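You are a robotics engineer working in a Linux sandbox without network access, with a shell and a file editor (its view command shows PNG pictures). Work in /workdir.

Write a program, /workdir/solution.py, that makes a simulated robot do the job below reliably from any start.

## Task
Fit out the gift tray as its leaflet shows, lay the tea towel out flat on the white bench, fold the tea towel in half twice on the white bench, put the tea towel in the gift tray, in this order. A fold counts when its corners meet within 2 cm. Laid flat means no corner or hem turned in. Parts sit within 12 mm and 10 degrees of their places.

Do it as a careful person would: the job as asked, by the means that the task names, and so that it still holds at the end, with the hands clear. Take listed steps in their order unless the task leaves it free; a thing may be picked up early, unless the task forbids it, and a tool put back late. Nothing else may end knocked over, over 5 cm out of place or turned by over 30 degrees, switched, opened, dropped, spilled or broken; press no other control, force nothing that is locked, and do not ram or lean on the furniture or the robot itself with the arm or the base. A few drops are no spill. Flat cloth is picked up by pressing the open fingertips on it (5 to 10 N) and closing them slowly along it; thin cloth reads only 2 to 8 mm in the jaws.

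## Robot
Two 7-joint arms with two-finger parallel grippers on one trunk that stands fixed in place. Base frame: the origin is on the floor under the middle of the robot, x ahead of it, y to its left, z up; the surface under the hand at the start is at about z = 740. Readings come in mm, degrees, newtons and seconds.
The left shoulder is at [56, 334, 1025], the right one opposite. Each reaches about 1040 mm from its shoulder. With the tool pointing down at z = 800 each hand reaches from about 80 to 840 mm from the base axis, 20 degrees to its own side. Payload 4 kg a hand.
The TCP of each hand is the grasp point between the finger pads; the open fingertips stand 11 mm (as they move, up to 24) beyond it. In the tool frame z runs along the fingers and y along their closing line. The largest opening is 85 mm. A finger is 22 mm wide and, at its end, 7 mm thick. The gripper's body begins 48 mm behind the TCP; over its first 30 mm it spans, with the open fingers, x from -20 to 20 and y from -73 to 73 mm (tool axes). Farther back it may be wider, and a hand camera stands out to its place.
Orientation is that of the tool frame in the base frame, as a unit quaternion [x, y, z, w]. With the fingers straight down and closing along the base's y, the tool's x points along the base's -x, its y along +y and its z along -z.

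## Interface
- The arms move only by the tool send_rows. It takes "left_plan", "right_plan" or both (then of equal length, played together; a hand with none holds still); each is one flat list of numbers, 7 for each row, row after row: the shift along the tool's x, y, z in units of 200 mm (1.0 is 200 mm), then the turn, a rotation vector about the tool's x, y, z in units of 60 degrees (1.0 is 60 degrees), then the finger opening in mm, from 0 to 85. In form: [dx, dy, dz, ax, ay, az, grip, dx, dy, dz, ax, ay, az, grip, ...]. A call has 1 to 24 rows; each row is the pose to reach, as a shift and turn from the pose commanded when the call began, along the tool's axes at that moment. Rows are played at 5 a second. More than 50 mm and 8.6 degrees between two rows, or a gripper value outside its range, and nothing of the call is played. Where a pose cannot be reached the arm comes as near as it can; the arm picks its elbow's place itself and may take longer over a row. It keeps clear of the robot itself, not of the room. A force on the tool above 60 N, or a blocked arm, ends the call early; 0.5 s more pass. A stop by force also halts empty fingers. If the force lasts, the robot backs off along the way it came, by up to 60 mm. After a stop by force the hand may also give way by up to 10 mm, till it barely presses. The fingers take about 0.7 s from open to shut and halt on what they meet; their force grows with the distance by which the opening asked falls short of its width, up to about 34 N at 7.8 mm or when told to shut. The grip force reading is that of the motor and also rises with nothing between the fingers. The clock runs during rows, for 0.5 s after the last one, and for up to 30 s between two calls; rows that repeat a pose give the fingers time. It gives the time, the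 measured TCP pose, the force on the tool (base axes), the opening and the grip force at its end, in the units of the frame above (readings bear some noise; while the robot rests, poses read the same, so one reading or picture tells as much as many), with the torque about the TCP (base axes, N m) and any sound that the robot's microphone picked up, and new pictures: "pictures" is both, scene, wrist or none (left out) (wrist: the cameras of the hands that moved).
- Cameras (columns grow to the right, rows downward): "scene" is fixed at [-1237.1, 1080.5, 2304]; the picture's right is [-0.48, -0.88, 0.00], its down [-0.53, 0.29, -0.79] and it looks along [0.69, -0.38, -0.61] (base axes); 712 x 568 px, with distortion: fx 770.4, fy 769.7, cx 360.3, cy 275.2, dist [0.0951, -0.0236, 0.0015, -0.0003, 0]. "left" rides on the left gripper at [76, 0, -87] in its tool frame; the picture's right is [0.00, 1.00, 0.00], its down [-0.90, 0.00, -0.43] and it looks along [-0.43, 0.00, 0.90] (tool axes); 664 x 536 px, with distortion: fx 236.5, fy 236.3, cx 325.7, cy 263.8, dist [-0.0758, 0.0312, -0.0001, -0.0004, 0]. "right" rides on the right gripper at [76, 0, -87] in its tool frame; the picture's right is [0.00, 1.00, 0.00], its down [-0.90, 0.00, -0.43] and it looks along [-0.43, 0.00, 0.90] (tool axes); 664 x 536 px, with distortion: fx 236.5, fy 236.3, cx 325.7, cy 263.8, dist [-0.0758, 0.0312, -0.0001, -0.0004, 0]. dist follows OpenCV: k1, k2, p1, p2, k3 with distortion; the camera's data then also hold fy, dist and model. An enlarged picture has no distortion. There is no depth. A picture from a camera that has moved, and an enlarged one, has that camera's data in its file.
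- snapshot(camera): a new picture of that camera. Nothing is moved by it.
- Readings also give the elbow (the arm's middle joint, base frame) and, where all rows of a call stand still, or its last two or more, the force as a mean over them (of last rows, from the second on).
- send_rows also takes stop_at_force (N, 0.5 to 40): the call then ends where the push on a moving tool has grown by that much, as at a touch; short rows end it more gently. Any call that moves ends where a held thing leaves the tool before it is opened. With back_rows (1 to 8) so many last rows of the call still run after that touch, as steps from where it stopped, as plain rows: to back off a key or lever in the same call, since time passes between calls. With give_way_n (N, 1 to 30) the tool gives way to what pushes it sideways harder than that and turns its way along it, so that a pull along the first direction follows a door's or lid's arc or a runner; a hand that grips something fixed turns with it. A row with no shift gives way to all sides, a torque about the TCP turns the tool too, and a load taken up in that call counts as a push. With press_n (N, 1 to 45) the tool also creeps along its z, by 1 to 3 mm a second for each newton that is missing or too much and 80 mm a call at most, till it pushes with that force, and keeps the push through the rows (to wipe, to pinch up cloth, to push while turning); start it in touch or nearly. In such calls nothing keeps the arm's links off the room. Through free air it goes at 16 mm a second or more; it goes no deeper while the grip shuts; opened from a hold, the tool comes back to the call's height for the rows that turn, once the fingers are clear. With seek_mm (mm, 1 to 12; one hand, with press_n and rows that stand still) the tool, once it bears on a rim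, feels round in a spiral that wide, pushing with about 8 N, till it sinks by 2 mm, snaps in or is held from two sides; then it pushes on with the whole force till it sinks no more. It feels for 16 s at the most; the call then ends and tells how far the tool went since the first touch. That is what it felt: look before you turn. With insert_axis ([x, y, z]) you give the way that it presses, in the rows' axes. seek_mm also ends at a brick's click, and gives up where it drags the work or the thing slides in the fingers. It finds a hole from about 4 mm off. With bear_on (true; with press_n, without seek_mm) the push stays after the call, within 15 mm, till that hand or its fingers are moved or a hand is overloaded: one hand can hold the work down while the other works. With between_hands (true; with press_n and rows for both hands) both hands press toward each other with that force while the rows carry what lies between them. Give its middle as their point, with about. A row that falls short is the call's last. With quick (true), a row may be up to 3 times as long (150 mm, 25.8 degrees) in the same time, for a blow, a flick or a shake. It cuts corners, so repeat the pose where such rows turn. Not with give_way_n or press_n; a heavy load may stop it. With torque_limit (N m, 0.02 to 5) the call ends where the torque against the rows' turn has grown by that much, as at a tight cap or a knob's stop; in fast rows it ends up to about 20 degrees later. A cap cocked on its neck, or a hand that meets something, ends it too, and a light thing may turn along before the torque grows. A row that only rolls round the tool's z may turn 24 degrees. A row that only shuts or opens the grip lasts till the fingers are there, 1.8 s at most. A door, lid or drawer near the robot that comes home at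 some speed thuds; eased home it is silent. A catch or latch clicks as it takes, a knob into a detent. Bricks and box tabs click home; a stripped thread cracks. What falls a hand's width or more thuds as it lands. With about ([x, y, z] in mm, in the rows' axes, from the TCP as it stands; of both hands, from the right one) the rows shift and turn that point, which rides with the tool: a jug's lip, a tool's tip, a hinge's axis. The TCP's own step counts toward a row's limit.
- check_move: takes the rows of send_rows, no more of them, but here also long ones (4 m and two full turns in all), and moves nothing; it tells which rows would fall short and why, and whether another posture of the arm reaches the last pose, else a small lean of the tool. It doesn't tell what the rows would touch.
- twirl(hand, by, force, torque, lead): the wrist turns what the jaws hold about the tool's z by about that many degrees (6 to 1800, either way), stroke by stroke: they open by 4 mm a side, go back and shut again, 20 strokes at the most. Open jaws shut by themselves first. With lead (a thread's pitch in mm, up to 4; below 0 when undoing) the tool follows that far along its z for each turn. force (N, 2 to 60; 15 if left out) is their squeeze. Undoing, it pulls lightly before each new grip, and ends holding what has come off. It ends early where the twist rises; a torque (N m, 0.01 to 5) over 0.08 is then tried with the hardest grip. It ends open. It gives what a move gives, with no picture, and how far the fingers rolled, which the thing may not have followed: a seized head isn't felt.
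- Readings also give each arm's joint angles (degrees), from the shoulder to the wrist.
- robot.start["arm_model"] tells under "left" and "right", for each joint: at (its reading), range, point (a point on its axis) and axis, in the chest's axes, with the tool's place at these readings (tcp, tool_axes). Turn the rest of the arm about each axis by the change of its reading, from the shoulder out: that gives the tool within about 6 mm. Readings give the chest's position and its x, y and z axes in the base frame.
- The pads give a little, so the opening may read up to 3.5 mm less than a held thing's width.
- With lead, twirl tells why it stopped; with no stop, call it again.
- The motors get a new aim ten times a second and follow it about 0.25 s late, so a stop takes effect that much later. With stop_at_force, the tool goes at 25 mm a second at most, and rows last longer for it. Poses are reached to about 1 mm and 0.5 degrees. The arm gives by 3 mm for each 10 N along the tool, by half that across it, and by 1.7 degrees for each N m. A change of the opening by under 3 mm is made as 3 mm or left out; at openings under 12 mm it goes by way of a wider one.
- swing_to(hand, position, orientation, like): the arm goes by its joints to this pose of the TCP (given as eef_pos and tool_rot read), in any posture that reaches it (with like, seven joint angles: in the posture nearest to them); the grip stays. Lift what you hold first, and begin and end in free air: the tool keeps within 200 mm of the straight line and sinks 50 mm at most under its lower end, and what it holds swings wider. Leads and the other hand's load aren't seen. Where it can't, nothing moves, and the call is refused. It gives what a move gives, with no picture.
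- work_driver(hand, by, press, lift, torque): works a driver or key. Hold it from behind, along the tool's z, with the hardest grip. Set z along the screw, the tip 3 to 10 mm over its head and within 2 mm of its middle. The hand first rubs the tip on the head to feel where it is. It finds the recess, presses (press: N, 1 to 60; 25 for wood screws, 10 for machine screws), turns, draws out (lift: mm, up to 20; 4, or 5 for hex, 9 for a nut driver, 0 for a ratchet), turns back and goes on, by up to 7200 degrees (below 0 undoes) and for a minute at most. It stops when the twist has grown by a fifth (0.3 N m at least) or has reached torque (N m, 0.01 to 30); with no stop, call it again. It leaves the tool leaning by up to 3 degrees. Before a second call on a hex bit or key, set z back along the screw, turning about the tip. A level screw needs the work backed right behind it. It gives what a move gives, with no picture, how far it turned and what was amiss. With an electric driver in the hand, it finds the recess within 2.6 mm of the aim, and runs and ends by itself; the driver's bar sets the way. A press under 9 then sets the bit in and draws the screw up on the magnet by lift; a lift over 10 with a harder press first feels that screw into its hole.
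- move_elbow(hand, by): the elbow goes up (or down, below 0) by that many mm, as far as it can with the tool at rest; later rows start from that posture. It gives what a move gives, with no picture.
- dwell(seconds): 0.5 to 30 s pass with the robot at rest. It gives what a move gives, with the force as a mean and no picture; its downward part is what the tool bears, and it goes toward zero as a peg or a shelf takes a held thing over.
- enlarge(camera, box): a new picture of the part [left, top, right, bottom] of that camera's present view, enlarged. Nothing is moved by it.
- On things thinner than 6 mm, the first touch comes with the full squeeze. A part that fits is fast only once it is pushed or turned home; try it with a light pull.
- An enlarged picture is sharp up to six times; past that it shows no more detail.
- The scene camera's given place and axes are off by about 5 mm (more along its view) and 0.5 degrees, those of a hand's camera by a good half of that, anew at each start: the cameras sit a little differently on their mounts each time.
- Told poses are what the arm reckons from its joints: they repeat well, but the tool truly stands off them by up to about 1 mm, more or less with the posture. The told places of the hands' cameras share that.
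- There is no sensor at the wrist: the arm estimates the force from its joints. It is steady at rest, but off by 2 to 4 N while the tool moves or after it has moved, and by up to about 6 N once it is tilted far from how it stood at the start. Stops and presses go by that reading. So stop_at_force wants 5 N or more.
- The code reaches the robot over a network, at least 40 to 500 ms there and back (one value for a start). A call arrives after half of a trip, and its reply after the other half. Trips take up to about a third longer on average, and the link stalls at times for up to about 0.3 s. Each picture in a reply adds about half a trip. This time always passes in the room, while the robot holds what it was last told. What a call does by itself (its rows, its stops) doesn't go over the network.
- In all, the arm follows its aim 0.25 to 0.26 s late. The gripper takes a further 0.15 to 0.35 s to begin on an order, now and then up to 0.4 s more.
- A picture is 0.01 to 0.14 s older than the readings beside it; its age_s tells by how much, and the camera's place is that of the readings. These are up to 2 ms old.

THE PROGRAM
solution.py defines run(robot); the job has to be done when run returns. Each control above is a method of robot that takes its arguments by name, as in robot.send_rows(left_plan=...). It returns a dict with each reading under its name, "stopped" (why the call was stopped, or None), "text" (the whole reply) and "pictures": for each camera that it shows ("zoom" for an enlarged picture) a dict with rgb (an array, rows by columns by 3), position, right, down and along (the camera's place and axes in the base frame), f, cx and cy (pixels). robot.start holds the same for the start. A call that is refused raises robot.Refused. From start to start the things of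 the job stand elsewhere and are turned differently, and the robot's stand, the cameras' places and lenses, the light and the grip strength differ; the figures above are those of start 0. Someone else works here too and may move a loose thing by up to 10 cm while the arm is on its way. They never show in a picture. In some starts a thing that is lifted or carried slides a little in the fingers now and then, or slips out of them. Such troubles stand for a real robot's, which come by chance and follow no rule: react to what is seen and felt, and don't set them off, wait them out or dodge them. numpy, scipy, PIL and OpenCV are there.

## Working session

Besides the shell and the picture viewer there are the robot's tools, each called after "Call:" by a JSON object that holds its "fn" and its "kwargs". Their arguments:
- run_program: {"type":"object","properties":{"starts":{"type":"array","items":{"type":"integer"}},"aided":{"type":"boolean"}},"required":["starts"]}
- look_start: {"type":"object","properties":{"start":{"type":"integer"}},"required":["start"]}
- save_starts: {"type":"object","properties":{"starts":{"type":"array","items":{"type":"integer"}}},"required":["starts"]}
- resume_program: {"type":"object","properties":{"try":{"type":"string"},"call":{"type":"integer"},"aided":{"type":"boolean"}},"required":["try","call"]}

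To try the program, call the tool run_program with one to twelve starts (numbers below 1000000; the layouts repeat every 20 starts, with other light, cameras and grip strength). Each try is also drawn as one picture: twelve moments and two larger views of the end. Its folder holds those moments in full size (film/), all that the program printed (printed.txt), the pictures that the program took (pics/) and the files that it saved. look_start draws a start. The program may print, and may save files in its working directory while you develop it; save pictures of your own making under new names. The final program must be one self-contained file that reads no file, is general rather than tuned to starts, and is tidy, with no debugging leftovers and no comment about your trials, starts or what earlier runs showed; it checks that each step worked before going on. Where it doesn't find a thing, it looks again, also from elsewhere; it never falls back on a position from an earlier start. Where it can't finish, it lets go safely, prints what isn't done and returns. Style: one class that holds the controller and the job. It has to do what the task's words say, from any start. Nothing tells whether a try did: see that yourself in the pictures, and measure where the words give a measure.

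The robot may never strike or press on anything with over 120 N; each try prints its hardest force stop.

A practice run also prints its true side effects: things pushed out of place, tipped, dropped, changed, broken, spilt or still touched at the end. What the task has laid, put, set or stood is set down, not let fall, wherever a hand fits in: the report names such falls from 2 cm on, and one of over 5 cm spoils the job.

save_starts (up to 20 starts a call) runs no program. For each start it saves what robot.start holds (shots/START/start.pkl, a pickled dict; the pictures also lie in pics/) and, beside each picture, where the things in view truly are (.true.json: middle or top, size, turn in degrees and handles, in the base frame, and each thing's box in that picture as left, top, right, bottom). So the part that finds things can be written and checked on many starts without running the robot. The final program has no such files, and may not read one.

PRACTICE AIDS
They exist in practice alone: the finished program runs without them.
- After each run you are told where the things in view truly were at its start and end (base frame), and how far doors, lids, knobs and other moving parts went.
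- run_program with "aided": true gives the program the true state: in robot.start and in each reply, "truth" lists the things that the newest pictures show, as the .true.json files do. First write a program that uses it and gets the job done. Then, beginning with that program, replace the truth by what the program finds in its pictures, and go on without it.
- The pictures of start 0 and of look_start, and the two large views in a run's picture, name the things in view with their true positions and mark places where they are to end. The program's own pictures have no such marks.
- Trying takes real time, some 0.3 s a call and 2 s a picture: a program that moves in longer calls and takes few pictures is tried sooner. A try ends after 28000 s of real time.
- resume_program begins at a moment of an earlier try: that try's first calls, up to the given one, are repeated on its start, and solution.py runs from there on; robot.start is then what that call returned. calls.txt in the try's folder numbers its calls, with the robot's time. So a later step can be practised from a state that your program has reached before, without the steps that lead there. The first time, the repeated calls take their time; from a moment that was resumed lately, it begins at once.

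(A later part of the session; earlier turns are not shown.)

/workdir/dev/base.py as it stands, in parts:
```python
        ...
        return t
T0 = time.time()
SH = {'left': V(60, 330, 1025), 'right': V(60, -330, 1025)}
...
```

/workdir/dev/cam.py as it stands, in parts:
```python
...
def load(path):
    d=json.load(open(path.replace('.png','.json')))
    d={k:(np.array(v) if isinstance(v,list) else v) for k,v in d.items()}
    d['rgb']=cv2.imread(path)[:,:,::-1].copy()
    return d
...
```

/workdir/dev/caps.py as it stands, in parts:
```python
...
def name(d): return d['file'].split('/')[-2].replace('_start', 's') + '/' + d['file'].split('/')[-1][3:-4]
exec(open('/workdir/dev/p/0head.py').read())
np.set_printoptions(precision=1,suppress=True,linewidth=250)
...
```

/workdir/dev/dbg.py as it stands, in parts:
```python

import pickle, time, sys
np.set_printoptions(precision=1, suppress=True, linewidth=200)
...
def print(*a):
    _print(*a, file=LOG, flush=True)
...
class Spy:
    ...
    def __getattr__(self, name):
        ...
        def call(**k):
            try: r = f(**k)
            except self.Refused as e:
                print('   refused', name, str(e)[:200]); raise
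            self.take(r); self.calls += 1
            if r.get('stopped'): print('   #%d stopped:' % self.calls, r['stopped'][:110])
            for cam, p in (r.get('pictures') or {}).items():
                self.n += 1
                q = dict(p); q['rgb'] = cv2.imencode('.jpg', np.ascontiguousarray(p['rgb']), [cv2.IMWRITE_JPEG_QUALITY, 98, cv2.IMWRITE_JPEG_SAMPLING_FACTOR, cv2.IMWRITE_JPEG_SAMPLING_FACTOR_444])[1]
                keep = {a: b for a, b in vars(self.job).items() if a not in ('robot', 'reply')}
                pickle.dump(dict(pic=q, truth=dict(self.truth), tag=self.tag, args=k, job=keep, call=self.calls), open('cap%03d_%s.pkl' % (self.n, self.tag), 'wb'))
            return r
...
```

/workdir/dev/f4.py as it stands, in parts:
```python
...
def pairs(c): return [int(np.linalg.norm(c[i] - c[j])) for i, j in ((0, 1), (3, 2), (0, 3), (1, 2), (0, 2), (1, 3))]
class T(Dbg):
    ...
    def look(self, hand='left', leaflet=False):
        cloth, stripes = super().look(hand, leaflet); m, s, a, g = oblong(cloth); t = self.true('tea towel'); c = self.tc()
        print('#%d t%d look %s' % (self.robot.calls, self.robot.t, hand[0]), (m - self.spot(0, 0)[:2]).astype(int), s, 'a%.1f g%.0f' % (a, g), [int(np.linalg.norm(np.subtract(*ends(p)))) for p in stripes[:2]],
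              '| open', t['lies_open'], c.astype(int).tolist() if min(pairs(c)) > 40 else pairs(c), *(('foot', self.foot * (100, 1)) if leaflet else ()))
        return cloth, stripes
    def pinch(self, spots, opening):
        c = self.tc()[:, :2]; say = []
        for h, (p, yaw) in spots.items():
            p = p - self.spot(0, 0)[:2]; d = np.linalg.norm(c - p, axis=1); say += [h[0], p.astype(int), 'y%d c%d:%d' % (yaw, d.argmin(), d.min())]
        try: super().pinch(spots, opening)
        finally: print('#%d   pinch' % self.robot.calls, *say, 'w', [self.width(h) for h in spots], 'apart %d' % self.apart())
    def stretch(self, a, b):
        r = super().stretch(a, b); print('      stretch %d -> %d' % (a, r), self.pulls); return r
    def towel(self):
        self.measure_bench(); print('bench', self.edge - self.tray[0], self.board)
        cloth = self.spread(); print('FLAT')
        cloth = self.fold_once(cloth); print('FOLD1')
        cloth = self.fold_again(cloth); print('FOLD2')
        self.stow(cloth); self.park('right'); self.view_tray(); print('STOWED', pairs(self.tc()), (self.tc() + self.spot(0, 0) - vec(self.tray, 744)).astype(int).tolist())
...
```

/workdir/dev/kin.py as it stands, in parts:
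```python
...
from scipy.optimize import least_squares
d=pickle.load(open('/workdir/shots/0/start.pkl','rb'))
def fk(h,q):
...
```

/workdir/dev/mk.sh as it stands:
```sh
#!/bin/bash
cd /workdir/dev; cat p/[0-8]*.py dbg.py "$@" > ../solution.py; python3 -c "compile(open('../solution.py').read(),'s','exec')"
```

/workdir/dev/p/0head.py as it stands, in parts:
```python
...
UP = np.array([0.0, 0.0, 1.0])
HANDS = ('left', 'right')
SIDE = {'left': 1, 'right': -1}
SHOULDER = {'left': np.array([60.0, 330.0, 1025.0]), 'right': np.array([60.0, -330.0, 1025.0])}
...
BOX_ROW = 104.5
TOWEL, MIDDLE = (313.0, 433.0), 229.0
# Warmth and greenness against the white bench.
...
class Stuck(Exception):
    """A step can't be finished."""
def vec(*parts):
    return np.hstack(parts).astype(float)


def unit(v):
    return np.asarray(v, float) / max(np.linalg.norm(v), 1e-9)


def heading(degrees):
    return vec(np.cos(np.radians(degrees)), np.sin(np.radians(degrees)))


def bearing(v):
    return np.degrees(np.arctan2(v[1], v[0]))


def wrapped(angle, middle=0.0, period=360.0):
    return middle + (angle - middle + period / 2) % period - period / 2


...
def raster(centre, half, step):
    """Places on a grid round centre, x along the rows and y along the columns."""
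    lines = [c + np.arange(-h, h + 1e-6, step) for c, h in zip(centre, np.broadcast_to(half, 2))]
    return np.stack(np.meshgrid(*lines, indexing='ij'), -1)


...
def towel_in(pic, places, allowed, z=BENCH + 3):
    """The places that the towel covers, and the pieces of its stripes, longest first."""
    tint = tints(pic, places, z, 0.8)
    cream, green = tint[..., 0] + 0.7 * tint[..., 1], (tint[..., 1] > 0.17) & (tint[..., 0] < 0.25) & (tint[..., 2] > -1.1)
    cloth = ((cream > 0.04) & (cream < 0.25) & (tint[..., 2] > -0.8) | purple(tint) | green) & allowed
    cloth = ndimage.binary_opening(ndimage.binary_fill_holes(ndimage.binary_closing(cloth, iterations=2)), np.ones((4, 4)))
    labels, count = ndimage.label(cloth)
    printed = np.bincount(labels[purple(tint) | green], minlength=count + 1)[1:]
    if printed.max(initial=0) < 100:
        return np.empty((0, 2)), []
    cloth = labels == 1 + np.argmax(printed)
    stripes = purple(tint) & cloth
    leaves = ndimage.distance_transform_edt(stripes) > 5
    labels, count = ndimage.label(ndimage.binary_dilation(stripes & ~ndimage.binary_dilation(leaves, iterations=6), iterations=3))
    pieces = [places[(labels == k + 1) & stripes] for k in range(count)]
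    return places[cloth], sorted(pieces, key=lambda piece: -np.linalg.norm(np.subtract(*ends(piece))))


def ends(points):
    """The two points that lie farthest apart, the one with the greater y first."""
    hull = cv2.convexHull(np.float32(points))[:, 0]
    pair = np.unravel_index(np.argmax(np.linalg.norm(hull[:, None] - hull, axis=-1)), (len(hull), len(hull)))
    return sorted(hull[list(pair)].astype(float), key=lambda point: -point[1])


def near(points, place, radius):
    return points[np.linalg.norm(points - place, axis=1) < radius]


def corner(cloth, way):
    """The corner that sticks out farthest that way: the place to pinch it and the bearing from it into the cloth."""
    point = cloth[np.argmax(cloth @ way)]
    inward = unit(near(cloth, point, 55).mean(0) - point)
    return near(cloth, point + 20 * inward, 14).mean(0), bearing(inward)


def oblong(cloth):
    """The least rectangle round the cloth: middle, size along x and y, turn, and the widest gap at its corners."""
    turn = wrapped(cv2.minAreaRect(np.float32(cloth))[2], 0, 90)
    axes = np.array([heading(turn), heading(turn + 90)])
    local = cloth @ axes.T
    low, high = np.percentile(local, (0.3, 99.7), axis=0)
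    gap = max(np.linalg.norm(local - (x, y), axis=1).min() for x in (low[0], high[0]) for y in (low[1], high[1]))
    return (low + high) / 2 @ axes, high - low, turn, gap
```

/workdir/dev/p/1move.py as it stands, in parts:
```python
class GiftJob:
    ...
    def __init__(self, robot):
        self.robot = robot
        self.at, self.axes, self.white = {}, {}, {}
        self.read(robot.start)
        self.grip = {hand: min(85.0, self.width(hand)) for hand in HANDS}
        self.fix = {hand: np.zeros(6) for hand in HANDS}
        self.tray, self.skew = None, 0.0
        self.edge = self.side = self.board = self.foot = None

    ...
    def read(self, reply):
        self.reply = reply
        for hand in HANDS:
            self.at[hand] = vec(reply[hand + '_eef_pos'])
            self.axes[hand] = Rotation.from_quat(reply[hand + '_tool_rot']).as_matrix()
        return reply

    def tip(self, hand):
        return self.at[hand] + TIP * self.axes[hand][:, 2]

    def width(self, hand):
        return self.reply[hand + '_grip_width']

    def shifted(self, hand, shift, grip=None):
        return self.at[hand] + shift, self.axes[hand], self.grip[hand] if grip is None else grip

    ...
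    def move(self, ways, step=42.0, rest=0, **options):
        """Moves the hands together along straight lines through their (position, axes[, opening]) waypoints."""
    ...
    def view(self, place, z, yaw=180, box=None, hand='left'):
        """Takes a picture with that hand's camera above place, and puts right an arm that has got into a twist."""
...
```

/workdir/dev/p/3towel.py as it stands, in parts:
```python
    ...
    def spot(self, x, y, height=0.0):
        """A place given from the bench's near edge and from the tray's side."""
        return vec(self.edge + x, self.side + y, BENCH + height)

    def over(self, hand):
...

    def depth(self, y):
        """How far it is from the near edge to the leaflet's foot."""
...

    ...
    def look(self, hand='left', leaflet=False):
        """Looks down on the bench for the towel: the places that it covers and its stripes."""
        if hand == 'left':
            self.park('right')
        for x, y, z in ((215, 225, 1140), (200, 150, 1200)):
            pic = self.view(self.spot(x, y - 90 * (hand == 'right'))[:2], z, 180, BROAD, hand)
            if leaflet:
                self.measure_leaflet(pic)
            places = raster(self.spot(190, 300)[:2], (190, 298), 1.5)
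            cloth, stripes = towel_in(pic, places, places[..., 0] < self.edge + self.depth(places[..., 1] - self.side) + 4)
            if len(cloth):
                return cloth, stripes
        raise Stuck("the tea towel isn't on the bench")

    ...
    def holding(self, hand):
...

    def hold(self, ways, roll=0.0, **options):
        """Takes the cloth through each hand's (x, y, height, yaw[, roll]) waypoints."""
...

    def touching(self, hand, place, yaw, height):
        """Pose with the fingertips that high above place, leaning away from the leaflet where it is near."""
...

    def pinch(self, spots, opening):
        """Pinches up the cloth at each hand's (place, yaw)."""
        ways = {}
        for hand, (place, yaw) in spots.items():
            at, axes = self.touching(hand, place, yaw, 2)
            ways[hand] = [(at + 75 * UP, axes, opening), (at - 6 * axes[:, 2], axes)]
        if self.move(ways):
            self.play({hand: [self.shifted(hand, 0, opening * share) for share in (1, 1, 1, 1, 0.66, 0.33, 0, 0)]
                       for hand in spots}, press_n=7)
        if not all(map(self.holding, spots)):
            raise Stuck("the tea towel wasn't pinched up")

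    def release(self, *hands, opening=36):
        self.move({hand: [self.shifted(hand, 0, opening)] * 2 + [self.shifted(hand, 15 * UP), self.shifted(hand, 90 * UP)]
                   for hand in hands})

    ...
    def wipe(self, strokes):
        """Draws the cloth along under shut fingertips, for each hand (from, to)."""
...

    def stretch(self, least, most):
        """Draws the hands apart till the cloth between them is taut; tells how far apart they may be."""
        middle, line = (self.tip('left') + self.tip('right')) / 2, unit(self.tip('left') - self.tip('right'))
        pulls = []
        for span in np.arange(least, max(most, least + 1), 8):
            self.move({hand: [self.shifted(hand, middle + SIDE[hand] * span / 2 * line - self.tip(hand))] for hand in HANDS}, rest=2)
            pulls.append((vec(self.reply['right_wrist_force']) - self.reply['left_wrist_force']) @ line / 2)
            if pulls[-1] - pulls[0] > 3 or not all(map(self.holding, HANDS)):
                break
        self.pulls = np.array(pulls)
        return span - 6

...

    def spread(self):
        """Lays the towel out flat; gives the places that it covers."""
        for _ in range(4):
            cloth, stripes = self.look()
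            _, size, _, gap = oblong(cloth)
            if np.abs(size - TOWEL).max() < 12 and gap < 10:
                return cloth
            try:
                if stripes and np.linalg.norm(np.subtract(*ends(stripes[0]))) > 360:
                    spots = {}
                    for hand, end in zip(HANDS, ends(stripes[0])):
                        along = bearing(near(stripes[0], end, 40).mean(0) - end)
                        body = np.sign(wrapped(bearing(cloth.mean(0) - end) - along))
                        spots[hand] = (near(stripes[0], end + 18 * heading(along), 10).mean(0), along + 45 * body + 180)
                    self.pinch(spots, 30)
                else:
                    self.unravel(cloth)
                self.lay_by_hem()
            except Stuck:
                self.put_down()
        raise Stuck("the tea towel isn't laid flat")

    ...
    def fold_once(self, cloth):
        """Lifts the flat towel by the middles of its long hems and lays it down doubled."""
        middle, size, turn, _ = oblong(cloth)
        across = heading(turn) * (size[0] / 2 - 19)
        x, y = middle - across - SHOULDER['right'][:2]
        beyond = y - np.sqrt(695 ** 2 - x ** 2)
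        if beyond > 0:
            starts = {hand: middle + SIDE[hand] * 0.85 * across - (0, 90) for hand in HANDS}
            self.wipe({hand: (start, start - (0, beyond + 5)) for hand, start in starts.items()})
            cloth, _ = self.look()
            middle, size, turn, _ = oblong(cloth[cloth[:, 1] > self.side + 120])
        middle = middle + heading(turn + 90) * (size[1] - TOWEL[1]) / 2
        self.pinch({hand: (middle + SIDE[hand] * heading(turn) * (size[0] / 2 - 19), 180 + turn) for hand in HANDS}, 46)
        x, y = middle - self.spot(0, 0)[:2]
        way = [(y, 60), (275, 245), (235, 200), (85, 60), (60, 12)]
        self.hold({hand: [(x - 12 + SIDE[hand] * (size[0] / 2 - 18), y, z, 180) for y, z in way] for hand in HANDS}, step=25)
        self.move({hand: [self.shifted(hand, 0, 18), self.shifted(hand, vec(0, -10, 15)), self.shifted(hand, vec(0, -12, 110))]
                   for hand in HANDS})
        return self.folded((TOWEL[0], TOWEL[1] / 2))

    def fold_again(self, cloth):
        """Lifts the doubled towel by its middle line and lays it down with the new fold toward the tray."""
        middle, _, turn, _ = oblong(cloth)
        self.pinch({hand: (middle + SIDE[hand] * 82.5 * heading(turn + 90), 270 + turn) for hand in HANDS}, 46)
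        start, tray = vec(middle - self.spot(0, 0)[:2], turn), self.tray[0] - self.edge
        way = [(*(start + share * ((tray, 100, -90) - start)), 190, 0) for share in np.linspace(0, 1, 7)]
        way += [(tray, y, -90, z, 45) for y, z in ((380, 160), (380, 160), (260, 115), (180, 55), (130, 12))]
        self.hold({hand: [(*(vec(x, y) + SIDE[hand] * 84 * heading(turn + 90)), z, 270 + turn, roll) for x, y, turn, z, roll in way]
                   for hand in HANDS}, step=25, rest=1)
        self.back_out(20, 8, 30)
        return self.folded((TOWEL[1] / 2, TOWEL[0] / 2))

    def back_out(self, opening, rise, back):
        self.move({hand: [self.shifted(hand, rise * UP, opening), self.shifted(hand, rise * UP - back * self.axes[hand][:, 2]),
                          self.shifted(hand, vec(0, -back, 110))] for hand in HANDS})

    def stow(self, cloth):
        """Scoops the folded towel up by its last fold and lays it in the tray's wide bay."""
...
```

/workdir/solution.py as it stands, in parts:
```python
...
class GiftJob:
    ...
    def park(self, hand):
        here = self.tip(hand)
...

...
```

```bash
cd /workdir/dev; python3 - <<'E'
def sub(f,a,b):
    s=open(f).read(); assert s.count(a)==1,(f,a,s.count(a)); open(f,'w').write(s.replace(a,b))
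def between(f,a,b,new):
    s=open(f).read(); i=s.index(a); j=s.index(b,i); open(f,'w').write(s[:i]+new+s[j:])
H='p/0head.py'; M='p/1move.py'; W='p/3towel.py'
between(H,'def corner(','def oblong','''def stripe_corner(cloth, stripe, end):
    """The corner at a stripe's end, with the bearings from it along the stripe and across the towel."""
    centre = near(stripe, end, 45).mean(0)
    along = bearing(centre - near(stripe, end, 14).mean(0))
    across = along + 90 * np.sign(heading(along + 90) @ (near(cloth, centre, 70).mean(0) - centre) + 1e-6)
    return centre + (end - centre) @ heading(along) * heading(along) - STRIPE * heading(across), along, across


def outermost(cloth, stripes, way):
    """The corner that sticks out farthest at that bearing, with the bearings of its hems."""
    point = cloth[np.argmax(cloth @ heading(way))]
    for stripe in stripes:
        for end in ends(stripe):
            if extent(stripe) > 30 and np.linalg.norm(end - point) < 32:
                corner = stripe_corner(cloth, stripe, end)
                if np.linalg.norm(corner[0] - point) < 16:
                    return corner
    inward = bearing(near(cloth, point, 55).mean(0) - point)
    return point, inward - 45, inward + 45


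''')
sub(H,"key=lambda piece: -np.linalg.norm(np.subtract(*ends(piece))))","key=extent, reverse=True)")
sub(H,"def near(",'''def extent(points):
    return np.linalg.norm(np.subtract(*ends(points)))


def near(''')
sub(H,"TOWEL, MIDDLE = (313.0, 433.0), 229.0","TOWEL, STRIPE, MIDDLE = (313.0, 433.0), 18.0, 229.0")
between(W,"    def pinch(","    def release",'''    def pinch(self, spots, opening=46):
        """Pinches up the cloth at each hand's (place, yaw); tells whether all hands hold it."""
        ways = {}
        for hand, (place, yaw) in spots.items():
            at, axes = self.touching(hand, place, yaw, 2)
            ways[hand] = [(at + 75 * UP, axes, opening), (at - 6 * axes[:, 2], axes)]
            self.yaw[hand] = yaw
        if self.move(ways):
            self.play({hand: [self.shifted(hand, 0, opening * share) for share in (1, 1, 1, 1, 0.75, 0.5, 0.25, 0, 0)]
                       for hand in spots}, press_n=7)
        return all(map(self.holding, spots))

    def pinch_corners(self, corners):
        """Pinches up each hand's corner with the fingers closing along one of its hems."""
        for inset, opening in ((36, 46), (44, 58)):
            spots = {}
            for hand, (point, *hems) in corners.items():
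                middle = 180 + bearing(point - SHOULDER[hand][:2])
                for closing, ridge in (hems, hems[::-1]):
                    spots[hand] = point + inset * heading(closing) + STRIPE * heading(ridge), wrapped(ridge, middle, 180)
                    if abs(self.touching(hand, *spots[hand], 2)[1][2, 1]) < 0.02:
                        break
            if self.pinch(spots, opening):
                return
            corners = {hand: corner for hand, corner in corners.items() if not self.holding(hand)}
            self.release(*corners)
        raise Stuck("a corner of the tea towel wasn't pinched up")

''')
between(W,"    def stretch(","    def spread(",'''    def stretch(self, most):
        """Draws the hands apart till the cloth between them is taut; tells how far apart they may be."""
        middle, line = (self.tip('left') + self.tip('right')) / 2, unit(self.tip('left') - self.tip('right'))
        pulls, span = [], self.apart()
        while True:
            pulls.append((vec(self.reply['right_wrist_force']) - self.reply['left_wrist_force']) @ line / 2)
            if pulls[-1] - min(pulls) > 2.7 or span > most or not all(map(self.holding, HANDS)):
                self.pulls = np.array(pulls)
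                return span - 7
            span += 8
            self.move({hand: [self.shifted(hand, middle + SIDE[hand] * span / 2 * line - self.tip(hand))] for hand in HANDS}, rest=1)

    def apart(self):
        return np.linalg.norm(self.tip('left') - self.tip('right'))

    def lift_pair(self, x, y, height, turn, span):
        """Lifts the cloth in both hands and brings the line between them to that middle, turn and length."""
        ways = {}
        line = bearing(self.tip('left') - self.tip('right')) - 90
        for hand in HANDS:
            ways[hand] = [(*self.over(hand)[:2], 70, self.yaw[hand])]
            self.yaw[hand] += turn - line
            ways[hand].append((*((x, y) + SIDE[hand] * span / 2 * heading(turn + 90)), height, self.yaw[hand]))
        self.hold(ways, rest=2)

    def draw_pair(self, way, y, turn, span):
        """Takes the middle of the line between the hands through (x, height) waypoints."""
        self.hold({hand: [(*((x, y) + SIDE[hand] * span / 2 * heading(turn + 90)), height, self.yaw[hand]) for x, height in way]
                   for hand in HANDS}, step=28)

    # Laying the towel out

    def trail(self):
        """Lets the towel hang from the left hand and draws it out along the bench."""
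        (x, y, _), yaw, out = self.over('left'), self.yaw['left'], max(175, 420 - self.edge)
        self.hold({'left': [(x, y, 100, yaw), (out, 150, 330, yaw), (out, -40, 500, yaw)]}, rest=2)
        self.hold({'left': [(165, 560, 45, yaw), (165, 590, 35, yaw)]}, step=35)

    def unravel(self, cloth, stripes):
        """Works from a heap to holding the towel by the two corners of a long hem."""
        corner = outermost(cloth[cloth[:, 1] < self.side + self.board - 50], stripes, 225)
        for count in range(4):
            self.pinch_corners({'left': corner})
            self.trail()
            corner = outermost(*self.look('right', leaflet=not count), 270)
            if np.linalg.norm(corner[0] - self.tip('left')[:2]) > 445 - 20 * count:
                break
            self.park('right')
            self.release('left')
        else:
            raise Stuck("no corner of the tea towel was found")
        self.pinch_corners({'right': corner})
        self.lift_pair(20, 265, 290, 8, self.apart() - 5)
        span, far = self.stretch(500), min(310, self.depth(25) - 25) - 33
        self.draw_pair([(20, 235), (70, 200), (far - 20, 45), (far, 28)], 30 + span / 2, 8, span)
        self.release('right')
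        self.pinch_corners({'right': outermost(*self.look('right'), 215)})

    def lay_by_hem(self):
        """Lets the towel hang from its held hem, draws it over the near edge and wipes it back onto the bench."""
        far = min(320, self.depth(0), self.depth(430))
        self.lift_pair(far, MIDDLE, 330, 0, min(self.apart() - 5, 360))
        span = self.stretch(400)
        self.draw_pair([(far - 10, 295), (far - 80, 260), (10, 50), (-35, 25)], MIDDLE, 0, span)
        self.release(*HANDS, opening=40)
        cloth, _ = self.look()
        strokes = {}
        for hand in HANDS:
            inward, y = vec(-15, -15 * SIDE[hand]), MIDDLE + SIDE[hand] * (TOWEL[1] / 2 + 2)
            corner = cloth[np.argmin(cloth @ inward)]
            strokes[hand] = (near(cloth, corner + inward, 14).mean(0), self.spot(min(322, self.depth(y) - 3), y)[:2] + inward)
        self.wipe(strokes)

''')
between(W,"                if stripes and","                self.lay_by_hem()",'''                if stripes and extent(stripes[0]) > 300 and ends(stripes[0])[0][1] < self.side + self.board + 5:
                    self.pinch_corners({hand: stripe_corner(cloth, stripes[0], end) for hand, end in zip(HANDS, ends(stripes[0]))})
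                else:
                    self.unravel(cloth, stripes)
''')
sub(W,"""        self.pinch({hand: (middle + SIDE[hand] * heading(turn) * (size[0] / 2 - 19), 180 + turn) for hand in HANDS}, 46)
""","""        if not self.pinch({hand: (middle + SIDE[hand] * heading(turn) * (size[0] / 2 - 19), 180 + turn) for hand in HANDS}):
            raise Stuck("the tea towel's hems weren't pinched up")
""")
sub(W,"""        self.pinch({hand: (middle + SIDE[hand] * 82.5 * heading(turn + 90), 270 + turn) for hand in HANDS}, 46)
""","""        if not self.pinch({hand: (middle + SIDE[hand] * 82.5 * heading(turn + 90), 270 + turn) for hand in HANDS}):
            raise Stuck("the doubled tea towel wasn't pinched up")
""")
sub(W,"for _ in range(4):\n            cloth, stripes","for _ in range(4):\n            cloth, stripes")
sub(M,"self.at, self.axes, self.white = {}, {}, {}","self.at, self.axes, self.white, self.yaw = {}, {}, {}, {}")
sub(W,"self.view(self.spot(x, y - 90 * (hand == 'right'))[:2]","self.view(self.spot(x, y - 70 * (hand == 'right'))[:2]")
F='f4.py'
sub(F,"[int(np.linalg.norm(np.subtract(*ends(p)))) for p in stripes[:2]]","[int(extent(p)) for p in stripes[:2]]")
sub(F,"def pinch(self, spots, opening):","def pinch(self, spots, opening=46):")
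sub(F,"try: super().pinch(spots, opening)","try: return super().pinch(spots, opening)")
sub(F,"""    def stretch(self, a, b):
        r = super().stretch(a, b); print""","""    def stretch(self, b):
        a = self.apart(); r = super().stretch(b); print""")
sub(F,"""        print('#%d t%d look %s' % (self.robot.calls, self.robot.t, hand[0]), (m - self.spot(0, 0)[:2]).astype(int), s, 'a%.1f g%.0f' % (a, g), [int(extent(p)) for p in stripes[:2]],
              '| open', t['lies_open'], c.astype(int).tolist() if min(pairs(c)) > 40 else pairs(c), *(('foot', self.foot * (100, 1)) if leaflet else ()))""",
"""        if hand == 'right': print('#%d t%d lookR' % (self.robot.calls, self.robot.t), *(('foot', self.foot * (100, 1)) if leaflet else ()))
        else: print('#%d t%d look' % (self.robot.calls, self.robot.t), s.astype(int), 'a%.0f g%.0f' % (a, g), [int(extent(p)) for p in stripes[:2]],
              '|', t['lies_open'], str(c.astype(int).tolist() if min(pairs(c)) > 40 else pairs(c)).replace(' ', ''))""")
E
sed -i 's/\[:110\])$/[:110].split("; the comm")[0][8:])/' dbg.py; grep -n "stopped:" dbg.py; ./mk.sh f4.py
cat > sim.py <<'E'
"""Dry run: ideal robot that just follows rows, to catch exceptions and unreachable poses."""
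import sys,pickle,numpy as np
from caps import *
src=open('/workdir/solution.py').read(); G={}; exec(src[:src.index('import pickle, time, sys')],G)
J=G['GiftJob']
class R:
    Refused=Exception
    start=pickle.load(open('/workdir/shots/0/start.pkl','rb'))
class D(J):
    worst=[]
    def play(s,paths,**o):
        for h,p in paths.items():
            for a in p:
                v=G['strain'](h,a[0],a[1]); tw=G['twist'](h,a[0],a[1])
                if v>12 or abs(tw)>150: s.worst.append((sys._getframe(3).f_code.co_name+'/'+sys._getframe(2).f_code.co_name,h[0],int(v),int(tw),a[0].astype(int).tolist()))
            s.at[h],s.axes[h],s.grip[h]=p[-1]; s.reply[h+'_grip_width']=max(p[-1][2],2)
        return True
    def swing(s,h,at,axes): s.at[h],s.axes[h]=at,axes
    def picture(s,h,box=None): return None
    def look(s,hand='left',leaflet=False):
        if hand=='left': s.park('right')
        s.view(s.spot(215,225-70*(hand=='right'))[:2],1140,180,None,hand); return s.q.pop(0),[]
def rect(j,c,size,a=0):
    g=raster((0,0),np.array(size)/2,2).reshape(-1,2); return j.spot(*c)[:2]+g[:,:1]*heading(a)+g[:,1:]*heading(a+90)
for tx,ty in ((380,-130),(380,20),(430,-130),(430,-30),(480,-80),(480,20)):
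    j=D(R()); j.worst=[]; j.tray=vec(tx,ty); j.edge,j.side,j.board,j.foot=tx-199,ty+135,480,vec(0,340)
    j.reply['left_joint angles']=j.reply['right_joint angles']=[0,20,0,0,0,0,0]
    for h in HANDS: j.swing(h,*G['PARKED'][h])
    j.q=[rect(j,(165,420),(100,100),45),rect(j,(165,170),(100,100),45),rect(j,(130,180),(100,100),45),rect(j,(130,229),(260,433))]
    j.unravel(rect(j,(200,260),(150,150)),[]); j.lay_by_hem()
    j.q=[rect(j,(165,200),(313,400))]*(ty==20)+[rect(j,(153,156),(313,216)),rect(j,(199,190),(216,156))]
    c=j.fold_once(rect(j,(165,229),(313,433))); c=j.fold_again(c); j.stow(c)
    W={}
    for w in j.worst: W[w[:2]]=max(W.get(w[:2],w),w,key=lambda w:w[2])
    print(tx,ty,*W.values(),sep='\n    ')
E
python3 sim.py
```

```text
28:            if r.get('stopped'): print('   #%d stopped:' % self.calls, r['stopped'][:110].split("; the comm")[0][8:])
380
    -130
    ('trail/hold', 'l', 23, -70, [387, 212, 1076])
    ('park/go', 'r', 24, 1, [293, -199, 977])
    ('view/go', 'l', 25, -13, [247, 340, 977])
    ('stow/back_out', 'l', 34, 56, [459, -255, 895])
380
    20
    ('trail/hold', 'l', 28, 93, [393, 307, 1118])
    ('park/go', 'r', 17, -1, [334, -217, 992])
    ('view/go', 'l', 20, -60, [224, 520, 962])
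430
    -130
    ('trail/hold', 'l', 16, -71, [407, 212, 1076])
    ('park/go', 'r', 18, 5, [326, -219, 981])
    ('view/go', 'l', 18, -8, [299, 330, 985])
    ('stow/back_out', 'l', 37, 54, [508, -254, 894])
430
    -30
    ('trail/hold', 'l', 21, -74, [410, 230, 1139])
    ('park/go', 'r', 14, 0, [340, -209, 987])
    ('view/go', 'l', 19, -41, [274, 459, 968])
    ('stow/back_out', 'l', 33, 47, [511, -159, 894])
480
    -80
    ('view/go', 'l', 15, -27, [316, 408, 966])
    ('stow/back_out', 'l', 31, 48, [557, -205, 894])
480
    20
    ('unravel/release', 'r', 13, 10, [590, 185, 881])
    ('view/go', 'r', 21, 10, [590, 185, 913])
    ('stow/back_out', 'l', 32, 41, [561, -109, 894])
```

```bash
cd /workdir/dev; python3 - <<'E'
def sub(f,a,b):
    s=open(f).read(); assert s.count(a)==1,(f,a,s.count(a)); open(f,'w').write(s.replace(a,b))
sub('p/3towel.py',"self.shifted(hand, vec(0, -back, 110))] for hand in HANDS})","self.shifted(hand, 60 * UP - 60 * self.axes[hand][:, 2])] for hand in HANDS})")
sub('p/3towel.py',"for _ in range(4):\n            cloth, stripes","for _ in range(4):\n            cloth, stripes")
E
cat >> dbg.py <<'E'
T0 = time.time()
E
sed -i 's/            self.take(r); self.calls += 1/            self.take(r); self.calls += 1\n            if time.time() - T0 > LIMIT: print("TIME UP"); raise SystemExit/' dbg.py; sed -i 's/^T0 = time.time()/T0, LIMIT = time.time(), 2400/' dbg.py; sed -i 's/    try: j.towel()\n//' f4.py; cat >> f4.py <<'E'
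    except SystemExit: pass
E
./mk.sh f4.py
```

```text
(no output)
```

Call:
{"fn": "run_program", "kwargs": {"starts": [0,1,2,3,4,5,6,8,9,12,15,17], "aided": true}}

```text
start 0: the program ran to its end; ended at 594 s after 213 calls; force stops 0; side effects: gt towel on the floor; picture: runs/043_start0/film.png
truly, at the start (base frame, mm): purple card divider middle [435.0, 565.0, 767.0], turned -90.0 degrees; pink notelet box middle [294.0, 671.0, 767.0], turned 38.0 degrees; blue seal box middle [546.0, 678.0, 767.0], turned -105.0 degrees; yellow peg box middle [435.0, 655.0, 767.0], turned 71.0 degrees; tea towel middle [421.0, 298.0, 757.0], its own corners [[379.0, 374.0, 741.0], [311.0, 245.0, 741.0], [547.0, 250.0, 741.0], [455.0, 422.0, 741.0]], 27% lying open; white bench top [630.0, 230.0, 740.0], turned -90.0 degrees; gift tray top [430.0, -112.0, 744.0], turned -90.0 degrees; gift tray middle [430.0, -80.0, 755.0], turned -90.0 degrees; gift set leaflet middle [752.0, 215.0, 873.0], turned -77.0 degrees; gift parts board middle [435.0, 610.0, 748.0], turned -90.0 degrees
truly, at the end (base frame, mm): purple card divider middle [431.0, -10.0, 765.0], turned -90.0 degrees; pink notelet box middle [507.0, 26.0, 765.0], turned 90.0 degrees; blue seal box middle [414.0, 25.0, 765.0], turned -90.0 degrees; yellow peg box middle [340.0, 24.0, 765.0], turned 90.0 degrees; tea towel middle [241.0, 326.0, 12.0], its own corners [[214.0, 75.0, 6.0], [227.0, 405.0, 1.0], [309.0, 537.0, 1.0], [163.0, 209.0, 1.0]], 29% lying open; white bench top [630.0, 230.0, 740.0], turned -90.0 degrees; gift tray top [431.0, -112.0, 744.0], turned -90.0 degrees; gift tray middle [431.0, -80.0, 755.0], turned -90.0 degrees

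start 1: the program ran to its end; ended at 899 s after 300 calls; force stops 0; side effects: none; picture: runs/043_start1/film.png
truly, at the start (base frame, mm): purple card divider middle [385.0, 515.0, 767.0], turned -90.0 degrees; pink notelet box middle [223.0, 636.0, 766.0], turned 0.0 degrees; blue seal box middle [555.0, 630.0, 766.0], turned -89.0 degrees; yellow peg box middle [328.0, 617.0, 767.0], turned 101.0 degrees; tea towel middle [463.0, 239.0, 758.0], its own corners [[431.0, 316.0, 741.0], [356.0, 193.0, 741.0], [577.0, 201.0, 764.0], [492.0, 347.0, 741.0]], 26% lying open; white bench top [580.0, 180.0, 740.0], turned -90.0 degrees; gift tray top [380.0, -162.0, 744.0], turned -90.0 degrees; gift set leaflet middle [674.0, 243.0, 873.0], turned -102.0 degrees; gift tray middle [380.0, -130.0, 755.0], turned -90.0 degrees; gift parts board middle [385.0, 560.0, 748.0], turned -90.0 degrees
truly, at the end (base frame, mm): purple card divider middle [382.0, -60.0, 765.0], turned -90.0 degrees; pink notelet box middle [459.0, -26.0, 765.0], turned -90.0 degrees; blue seal box middle [366.0, -26.0, 765.0], turned -90.0 degrees; yellow peg box middle [290.0, -26.0, 765.0], turned 92.0 degrees; tea towel middle [345.0, 428.0, 751.0], its own corners [[361.0, 266.0, 742.0], [285.0, 661.0, 758.0], [189.0, 538.0, 741.0], [443.0, 230.0, 741.0]], 46% lying open; white bench top [580.0, 180.0, 740.0], turned -90.0 degrees; gift tray top [382.0, -162.0, 744.0], turned -90.0 degrees; gift parts board middle [385.0, 560.0, 748.0], turned -90.0 degrees; gift tray middle [382.0, -131.0, 755.0], turned -90.0 degrees

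start 2: the program ran to its end; ended at 576 s after 227 calls; force stops 0; side effects: none; picture: runs/043_start2/film.png
truly, at the start (base frame, mm): purple card divider middle [387.0, 601.0, 767.0], turned -92.0 degrees; pink notelet box middle [252.0, 705.0, 767.0], turned -6.0 degrees; blue seal box middle [545.0, 705.0, 767.0], turned 108.0 degrees; yellow peg box middle [338.0, 694.0, 767.0], turned -23.0 degrees; tea towel middle [399.0, 358.0, 757.0], its own corners [[361.0, 432.0, 741.0], [284.0, 304.0, 741.0], [514.0, 323.0, 741.0], [405.0, 467.0, 741.0]], 27% lying open; white bench top [580.0, 280.0, 740.0], turned -90.0 degrees; gift tray top [380.0, -62.0, 744.0], turned -90.0 degrees; gift tray middle [380.0, -30.0, 755.0], turned -90.0 degrees; gift parts board middle [389.0, 646.0, 748.0], turned -92.0 degrees
truly, at the end (base frame, mm): purple card divider middle [401.0, 38.0, 765.0], turned -92.0 degrees; pink notelet box middle [480.0, 69.0, 765.0], turned -92.0 degrees; blue seal box middle [387.0, 72.0, 765.0], turned 88.0 degrees; yellow peg box middle [309.0, 76.0, 765.0], turned -93.0 degrees; tea towel middle [309.0, 334.0, 747.0], its own corners [[412.0, 207.0, 746.0], [224.0, 480.0, 745.0], [435.0, 494.0, 744.0], [369.0, 278.0, 756.0]], 48% lying open; white bench top [580.0, 280.0, 740.0], turned -90.0 degrees; gift tray top [397.0, -63.0, 744.0], turned -92.0 degrees; gift set leaflet middle [657.0, 279.0, 873.0], turned -89.0 degrees; gift parts board middle [389.0, 646.0, 748.0], turned -92.0 degrees; gift tray middle [398.0, -32.0, 755.0], turned -92.0 degrees

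start 3: the program ran to its end; ended at 395 s after 174 calls; force stops 3, the hardest at 60 N; side effects: gt towel is still touched; picture: runs/043_start3/film.png
truly, at the start (base frame, mm): purple card divider middle [390.0, 653.0, 767.0], turned -90.0 degrees; pink notelet box middle [252.0, 717.0, 767.0], turned -72.0 degrees; blue seal box middle [549.0, 777.0, 766.0], turned 9.0 degrees; yellow peg box middle [455.0, 711.0, 767.0], turned -50.0 degrees; tea towel middle [476.0, 426.0, 760.0], its own corners [[461.0, 511.0, 741.0], [356.0, 417.0, 741.0], [591.0, 390.0, 754.0], [513.0, 546.0, 756.0]], 27% lying open; white bench top [580.0, 330.0, 740.0], turned -90.0 degrees; gift tray top [380.0, -12.0, 744.0], turned -90.0 degrees; gift tray middle [380.0, 20.0, 755.0], turned -90.0 degrees; gift set leaflet middle [683.0, 383.0, 873.0], turned -98.0 degrees; gift parts board middle [390.0, 698.0, 748.0], turned -90.0 degrees
truly, at the end (base frame, mm): purple card divider middle [373.0, 93.0, 765.0], turned -90.0 degrees; pink notelet box middle [449.0, 128.0, 765.0], turned -90.0 degrees; blue seal box middle [356.0, 127.0, 765.0], turned 90.0 degrees; yellow peg box middle [279.0, 124.0, 776.0], turned -106.0 degrees; tea towel middle [214.0, 347.0, 740.0], its own corners [[289.0, 388.0, 741.0], [291.0, 159.0, 741.0], [438.0, 345.0, 744.0], [102.0, 535.0, 671.0]], 60% lying open; white bench top [580.0, 330.0, 740.0], turned -90.0 degrees; gift tray top [373.0, -9.0, 744.0], turned -90.0 degrees; gift tray middle [373.0, 23.0, 755.0], turned -90.0 degrees

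start 4: the program ran to its end; ended at 787 s after 366 calls; force stops 0; side effects: gt towel on the floor; gt seals was dropped, not set down; gt notelets was dropped, not set down; picture: runs/043_start4/film.png
truly, at the start (base frame, mm): purple card divider middle [420.0, 568.0, 767.0], turned -93.0 degrees; pink notelet box middle [321.0, 677.0, 767.0], turned -20.0 degrees; blue seal box middle [567.0, 687.0, 766.0], turned 140.0 degrees; yellow peg box middle [436.0, 644.0, 767.0], turned -93.0 degrees; tea towel middle [547.0, 297.0, 761.0], its own corners [[534.0, 381.0, 741.0], [440.0, 273.0, 741.0], [644.0, 228.0, 780.0], [613.0, 408.0, 743.0]], 26% lying open; white bench top [630.0, 230.0, 740.0], turned -90.0 degrees; gift tray top [430.0, -112.0, 744.0], turned -90.0 degrees; gift tray middle [430.0, -80.0, 755.0], turned -90.0 degrees; gift set leaflet middle [716.0, 154.0, 873.0], turned -95.0 degrees; gift parts board middle [422.0, 613.0, 748.0], turned -93.0 degrees
truly, at the end (base frame, mm): purple card divider middle [426.0, -1.0, 765.0], turned -89.0 degrees; pink notelet box middle [467.0, 22.0, 769.0], turned 85.0 degrees; blue seal box middle [415.0, -78.0, 765.0], turned 90.0 degrees; yellow peg box middle [362.0, 27.0, 769.0], turned 85.0 degrees; tea towel middle [191.0, 148.0, 59.0], its own corners [[275.0, 293.0, 10.0], [192.0, 19.0, 53.0], [73.0, 59.0, 197.0], [151.0, 108.0, 47.0]], 23% lying open; white bench top [630.0, 230.0, 740.0], turned -90.0 degrees; gift tray top [427.0, -112.0, 744.0], turned -89.0 degrees; gift tray middle [426.0, -80.0, 755.0], turned -89.0 degrees; gift set leaflet middle [716.0, 154.0, 873.0], turned -95.0 degrees

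start 5: the program ran to its end; ended at 461 s after 217 calls; force stops 0; side effects: gt towel on the floor; picture: runs/043_start5/film.png
truly, at the start (base frame, mm): purple card divider middle [485.0, 558.0, 767.0], turned -89.0 degrees; pink notelet box middle [344.0, 643.0, 767.0], turned -121.0 degrees; blue seal box middle [580.0, 651.0, 767.0], turned -179.0 degrees; yellow peg box middle [496.0, 635.0, 767.0], turned -89.0 degrees; tea towel middle [596.0, 299.0, 759.0], its own corners [[564.0, 374.0, 741.0], [488.0, 253.0, 741.0], [711.0, 249.0, 745.0], [645.0, 415.0, 741.0]], 26% lying open; white bench top [680.0, 230.0, 740.0], turned -90.0 degrees; gift tray top [480.0, -112.0, 744.0], turned -90.0 degrees; gift tray middle [480.0, -80.0, 755.0], turned -90.0 degrees; gift set leaflet middle [805.0, 221.0, 873.0], turned -99.0 degrees; gift parts board middle [485.0, 603.0, 748.0], turned -89.0 degrees
truly, at the end (base frame, mm): purple card divider middle [480.0, -10.0, 765.0], turned -90.0 degrees; pink notelet box middle [556.0, 24.0, 765.0], turned -90.0 degrees; blue seal box middle [429.0, 97.0, 765.0], turned 63.0 degrees; yellow peg box middle [389.0, 24.0, 765.0], turned -90.0 degrees; tea towel middle [252.0, 192.0, 24.0], its own corners [[294.0, 271.0, 1.0], [294.0, 22.0, 26.0], [155.0, 25.0, 87.0], [214.0, 339.0, 1.0]], 39% lying open; white bench top [680.0, 230.0, 740.0], turned -90.0 degrees; gift tray top [481.0, -112.0, 744.0], turned -90.0 degrees; gift tray middle [481.0, -80.0, 755.0], turned -90.0 degrees

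start 6: the program ran to its end; ended at 519 s after 203 calls; force stops 0; side effects: gt towel is still touched; picture: runs/043_start6/film.png
truly, at the start (base frame, mm): purple card divider middle [385.0, 515.0, 767.0], turned -90.0 degrees; pink notelet box middle [256.0, 636.0, 766.0], turned 66.0 degrees; blue seal box middle [500.0, 592.0, 767.0], turned -90.0 degrees; yellow peg box middle [397.0, 592.0, 767.0], turned -90.0 degrees; tea towel middle [479.0, 261.0, 760.0], its own corners [[459.0, 340.0, 741.0], [364.0, 233.0, 741.0], [579.0, 192.0, 757.0], [516.0, 361.0, 741.0]], 24% lying open; white bench top [580.0, 180.0, 740.0], turned -90.0 degrees; gift tray top [380.0, -162.0, 744.0], turned -90.0 degrees; gift tray middle [380.0, -130.0, 755.0], turned -90.0 degrees; gift set leaflet middle [681.0, 163.0, 873.0], turned -74.0 degrees; gift parts board middle [385.0, 560.0, 748.0], turned -90.0 degrees
truly, at the end (base frame, mm): purple card divider middle [388.0, -53.0, 765.0], turned -90.0 degrees; pink notelet box middle [466.0, -21.0, 765.0], turned 90.0 degrees; blue seal box middle [370.0, -18.0, 765.0], turned -89.0 degrees; yellow peg box middle [296.0, -18.0, 765.0], turned -90.0 degrees; tea towel middle [239.0, 256.0, 743.0], its own corners [[174.0, 53.0, 742.0], [152.0, 435.0, 749.0], [362.0, 482.0, 741.0], [402.0, 53.0, 742.0]], 82% lying open; gift tray top [388.0, -155.0, 744.0], turned -90.0 degrees; gift tray middle [388.0, -123.0, 755.0], turned -90.0 degrees; gift parts board middle [385.0, 560.0, 748.0], turned -90.0 degrees; gift set leaflet middle [681.0, 163.0, 873.0], turned -74.0 degrees

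start 8: the program ran to its end; ended at 600 s after 233 calls; force stops 0; side effects: gt towel on the floor; picture: runs/043_start8/film.png
truly, at the start (base frame, mm): purple card divider middle [433.0, 514.0, 767.0], turned -84.0 degrees; pink notelet box middle [326.0, 581.0, 767.0], turned -84.0 degrees; blue seal box middle [523.0, 626.0, 767.0], turned 170.0 degrees; yellow peg box middle [437.0, 592.0, 767.0], turned -84.0 degrees; tea towel middle [479.0, 272.0, 762.0], its own corners [[464.0, 355.0, 741.0], [371.0, 254.0, 741.0], [587.0, 214.0, 750.0], [538.0, 391.0, 741.0]], 29% lying open; white bench top [630.0, 180.0, 740.0], turned -90.0 degrees; gift tray top [430.0, -162.0, 744.0], turned -90.0 degrees; gift set leaflet middle [681.0, 237.0, 873.0], turned -87.0 degrees; gift tray middle [430.0, -130.0, 755.0], turned -90.0 degrees; gift parts board middle [428.0, 559.0, 748.0], turned -84.0 degrees
truly, at the end (base frame, mm): purple card divider middle [432.0, -59.0, 765.0], turned -90.0 degrees; pink notelet box middle [507.0, -25.0, 765.0], turned -90.0 degrees; blue seal box middle [414.0, -27.0, 765.0], turned 90.0 degrees; yellow peg box middle [340.0, -25.0, 765.0], turned -90.0 degrees; tea towel middle [190.0, 169.0, 35.0], its own corners [[227.0, 337.0, 1.0], [231.0, 89.0, 1.0], [161.0, -25.0, 104.0], [133.0, 371.0, 17.0]], 32% lying open; white bench top [630.0, 180.0, 740.0], turned -90.0 degrees; gift tray top [431.0, -161.0, 744.0], turned -90.0 degrees; gift tray middle [431.0, -130.0, 755.0], turned -90.0 degrees; gift set leaflet middle [681.0, 237.0, 873.0], turned -87.0 degrees

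start 9: the program ran to its end; ended at 783 s after 269 calls; force stops 0; side effects: none; picture: runs/043_start9/film.png
truly, at the start (base frame, mm): purple card divider middle [387.0, 651.0, 767.0], turned -92.0 degrees; pink notelet box middle [267.0, 740.0, 767.0], turned 8.0 degrees; blue seal box middle [505.0, 750.0, 767.0], turned -120.0 degrees; yellow peg box middle [366.0, 705.0, 767.0], turned -166.0 degrees; tea towel middle [412.0, 384.0, 754.0], its own corners [[371.0, 464.0, 741.0], [300.0, 344.0, 741.0], [546.0, 329.0, 741.0], [460.0, 511.0, 745.0]], 31% lying open; white bench top [580.0, 330.0, 740.0], turned -90.0 degrees; gift tray top [380.0, -12.0, 744.0], turned -90.0 degrees; gift tray middle [380.0, 20.0, 755.0], turned -90.0 degrees; gift set leaflet middle [658.0, 377.0, 873.0], turned -98.0 degrees; gift parts board middle [388.0, 696.0, 748.0], turned -92.0 degrees
truly, at the end (base frame, mm): purple card divider middle [380.0, 91.0, 765.0], turned -90.0 degrees; pink notelet box middle [458.0, 126.0, 765.0], turned 90.0 degrees; blue seal box middle [365.0, 127.0, 765.0], turned -91.0 degrees; yellow peg box middle [290.0, 127.0, 765.0], turned -91.0 degrees; tea towel middle [364.0, 485.0, 751.0], its own corners [[285.0, 337.0, 742.0], [382.0, 719.0, 747.0], [446.0, 489.0, 761.0], [353.0, 328.0, 741.0]], 34% lying open; white bench top [580.0, 330.0, 740.0], turned -90.0 degrees; gift tray top [380.0, -11.0, 744.0], turned -90.0 degrees; gift parts board middle [388.0, 696.0, 748.0], turned -92.0 degrees; gift tray middle [380.0, 21.0, 755.0], turned -90.0 degrees

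start 12: the program ran to its end; ended at 705 s after 259 calls; force stops 0; side effects: none; picture: runs/043_start12/film.png
truly, at the start (base frame, mm): purple card divider middle [423.0, 514.0, 767.0], turned -91.0 degrees; pink notelet box middle [304.0, 635.0, 767.0], turned -45.0 degrees; blue seal box middle [513.0, 581.0, 767.0], turned -169.0 degrees; yellow peg box middle [414.0, 640.0, 766.0], turned 117.0 degrees; tea towel middle [542.0, 261.0, 760.0], its own corners [[508.0, 332.0, 741.0], [424.0, 210.0, 741.0], [653.0, 229.0, 798.0], [583.0, 386.0, 741.0]], 27% lying open; white bench top [630.0, 180.0, 740.0], turned -90.0 degrees; gift tray top [430.0, -162.0, 744.0], turned -90.0 degrees; gift set leaflet middle [712.0, 171.0, 873.0], turned -98.0 degrees; gift tray middle [430.0, -130.0, 755.0], turned -90.0 degrees; gift parts board middle [424.0, 559.0, 748.0], turned -91.0 degrees
truly, at the end (base frame, mm): purple card divider middle [447.0, -65.0, 765.0], turned -91.0 degrees; pink notelet box middle [525.0, -35.0, 765.0], turned -91.0 degrees; blue seal box middle [432.0, -32.0, 765.0], turned -91.0 degrees; yellow peg box middle [414.0, -88.0, 769.0], turned 70.0 degrees; tea towel middle [412.0, 225.0, 741.0], its own corners [[269.0, 1.0, 741.0], [242.0, 430.0, 742.0], [556.0, 453.0, 742.0], [558.0, 48.0, 746.0]], 100% lying open; white bench top [630.0, 180.0, 740.0], turned -90.0 degrees; gift tray top [445.0, -167.0, 744.0], turned -91.0 degrees; gift parts board middle [424.0, 559.0, 748.0], turned -91.0 degrees; gift tray middle [445.0, -136.0, 755.0], turned -91.0 degrees; gift set leaflet middle [712.0, 171.0, 873.0], turned -98.0 degrees

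start 15: the program ran to its end; ended at 775 s after 263 calls; force stops 0; side effects: gt towel on the floor; picture: runs/043_start15/film.png
truly, at the start (base frame, mm): purple card divider middle [506.0, 668.0, 767.0], turned -90.0 degrees; pink notelet box middle [375.0, 786.0, 767.0], turned 163.0 degrees; blue seal box middle [608.0, 724.0, 767.0], turned -176.0 degrees; yellow peg box middle [518.0, 745.0, 767.0], turned -90.0 degrees; tea towel middle [489.0, 368.0, 759.0], its own corners [[449.0, 442.0, 741.0], [381.0, 313.0, 741.0], [602.0, 341.0, 787.0], [515.0, 497.0, 741.0]], 26% lying open; gift tray top [480.0, -12.0, 744.0], turned -90.0 degrees; gift tray middle [480.0, 20.0, 755.0], turned -90.0 degrees; gift parts board middle [506.0, 713.0, 748.0], turned -90.0 degrees
truly, at the end (base frame, mm): purple card divider middle [485.0, 89.0, 765.0], turned -90.0 degrees; pink notelet box middle [561.0, 121.0, 765.0], turned 89.0 degrees; blue seal box middle [468.0, 123.0, 765.0], turned -91.0 degrees; yellow peg box middle [394.0, 124.0, 765.0], turned -91.0 degrees; tea towel middle [266.0, 298.0, 28.0], its own corners [[266.0, 256.0, 1.0], [275.0, 237.0, 9.0], [200.0, 328.0, 24.0], [228.0, 248.0, 1.0]], 15% lying open; gift tray top [484.0, -13.0, 744.0], turned -91.0 degrees; gift set leaflet middle [694.0, 399.0, 873.0], turned -100.0 degrees

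start 17: the program ran to its end; ended at 406 s after 174 calls; force stops 0; side effects: gt towel on the floor; picture: runs/043_start17/film.png
truly, at the start (base frame, mm): purple card divider middle [453.0, 518.0, 767.0], turned -89.0 degrees; pink notelet box middle [305.0, 628.0, 767.0], turned 0.0 degrees; blue seal box middle [602.0, 574.0, 767.0], turned -113.0 degrees; yellow peg box middle [472.0, 568.0, 767.0], turned 9.0 degrees; tea towel middle [457.0, 187.0, 758.0], its own corners [[418.0, 261.0, 741.0], [351.0, 130.0, 741.0], [570.0, 156.0, 742.0], [472.0, 316.0, 745.0]], 27% lying open; white bench top [630.0, 180.0, 740.0], turned -90.0 degrees; gift tray top [430.0, -162.0, 744.0], turned -90.0 degrees; gift tray middle [430.0, -130.0, 755.0], turned -90.0 degrees; gift set leaflet middle [746.0, 218.0, 873.0], turned -104.0 degrees; gift parts board middle [452.0, 563.0, 748.0], turned -89.0 degrees
truly, at the end (base frame, mm): purple card divider middle [431.0, -59.0, 765.0], turned -90.0 degrees; pink notelet box middle [508.0, -24.0, 765.0], turned 90.0 degrees; blue seal box middle [415.0, -24.0, 765.0], turned -89.0 degrees; yellow peg box middle [340.0, -25.0, 765.0], turned 90.0 degrees; tea towel middle [205.0, 77.0, 48.0], its own corners [[263.0, 250.0, 35.0], [154.0, -29.0, 52.0], [113.0, -122.0, 71.0], [135.0, 132.0, 47.0]], 28% lying open; white bench top [630.0, 180.0, 740.0], turned -90.0 degrees; gift tray top [431.0, -161.0, 744.0], turned -90.0 degrees; gift tray middle [431.0, -129.0, 755.0], turned -90.0 degrees
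```

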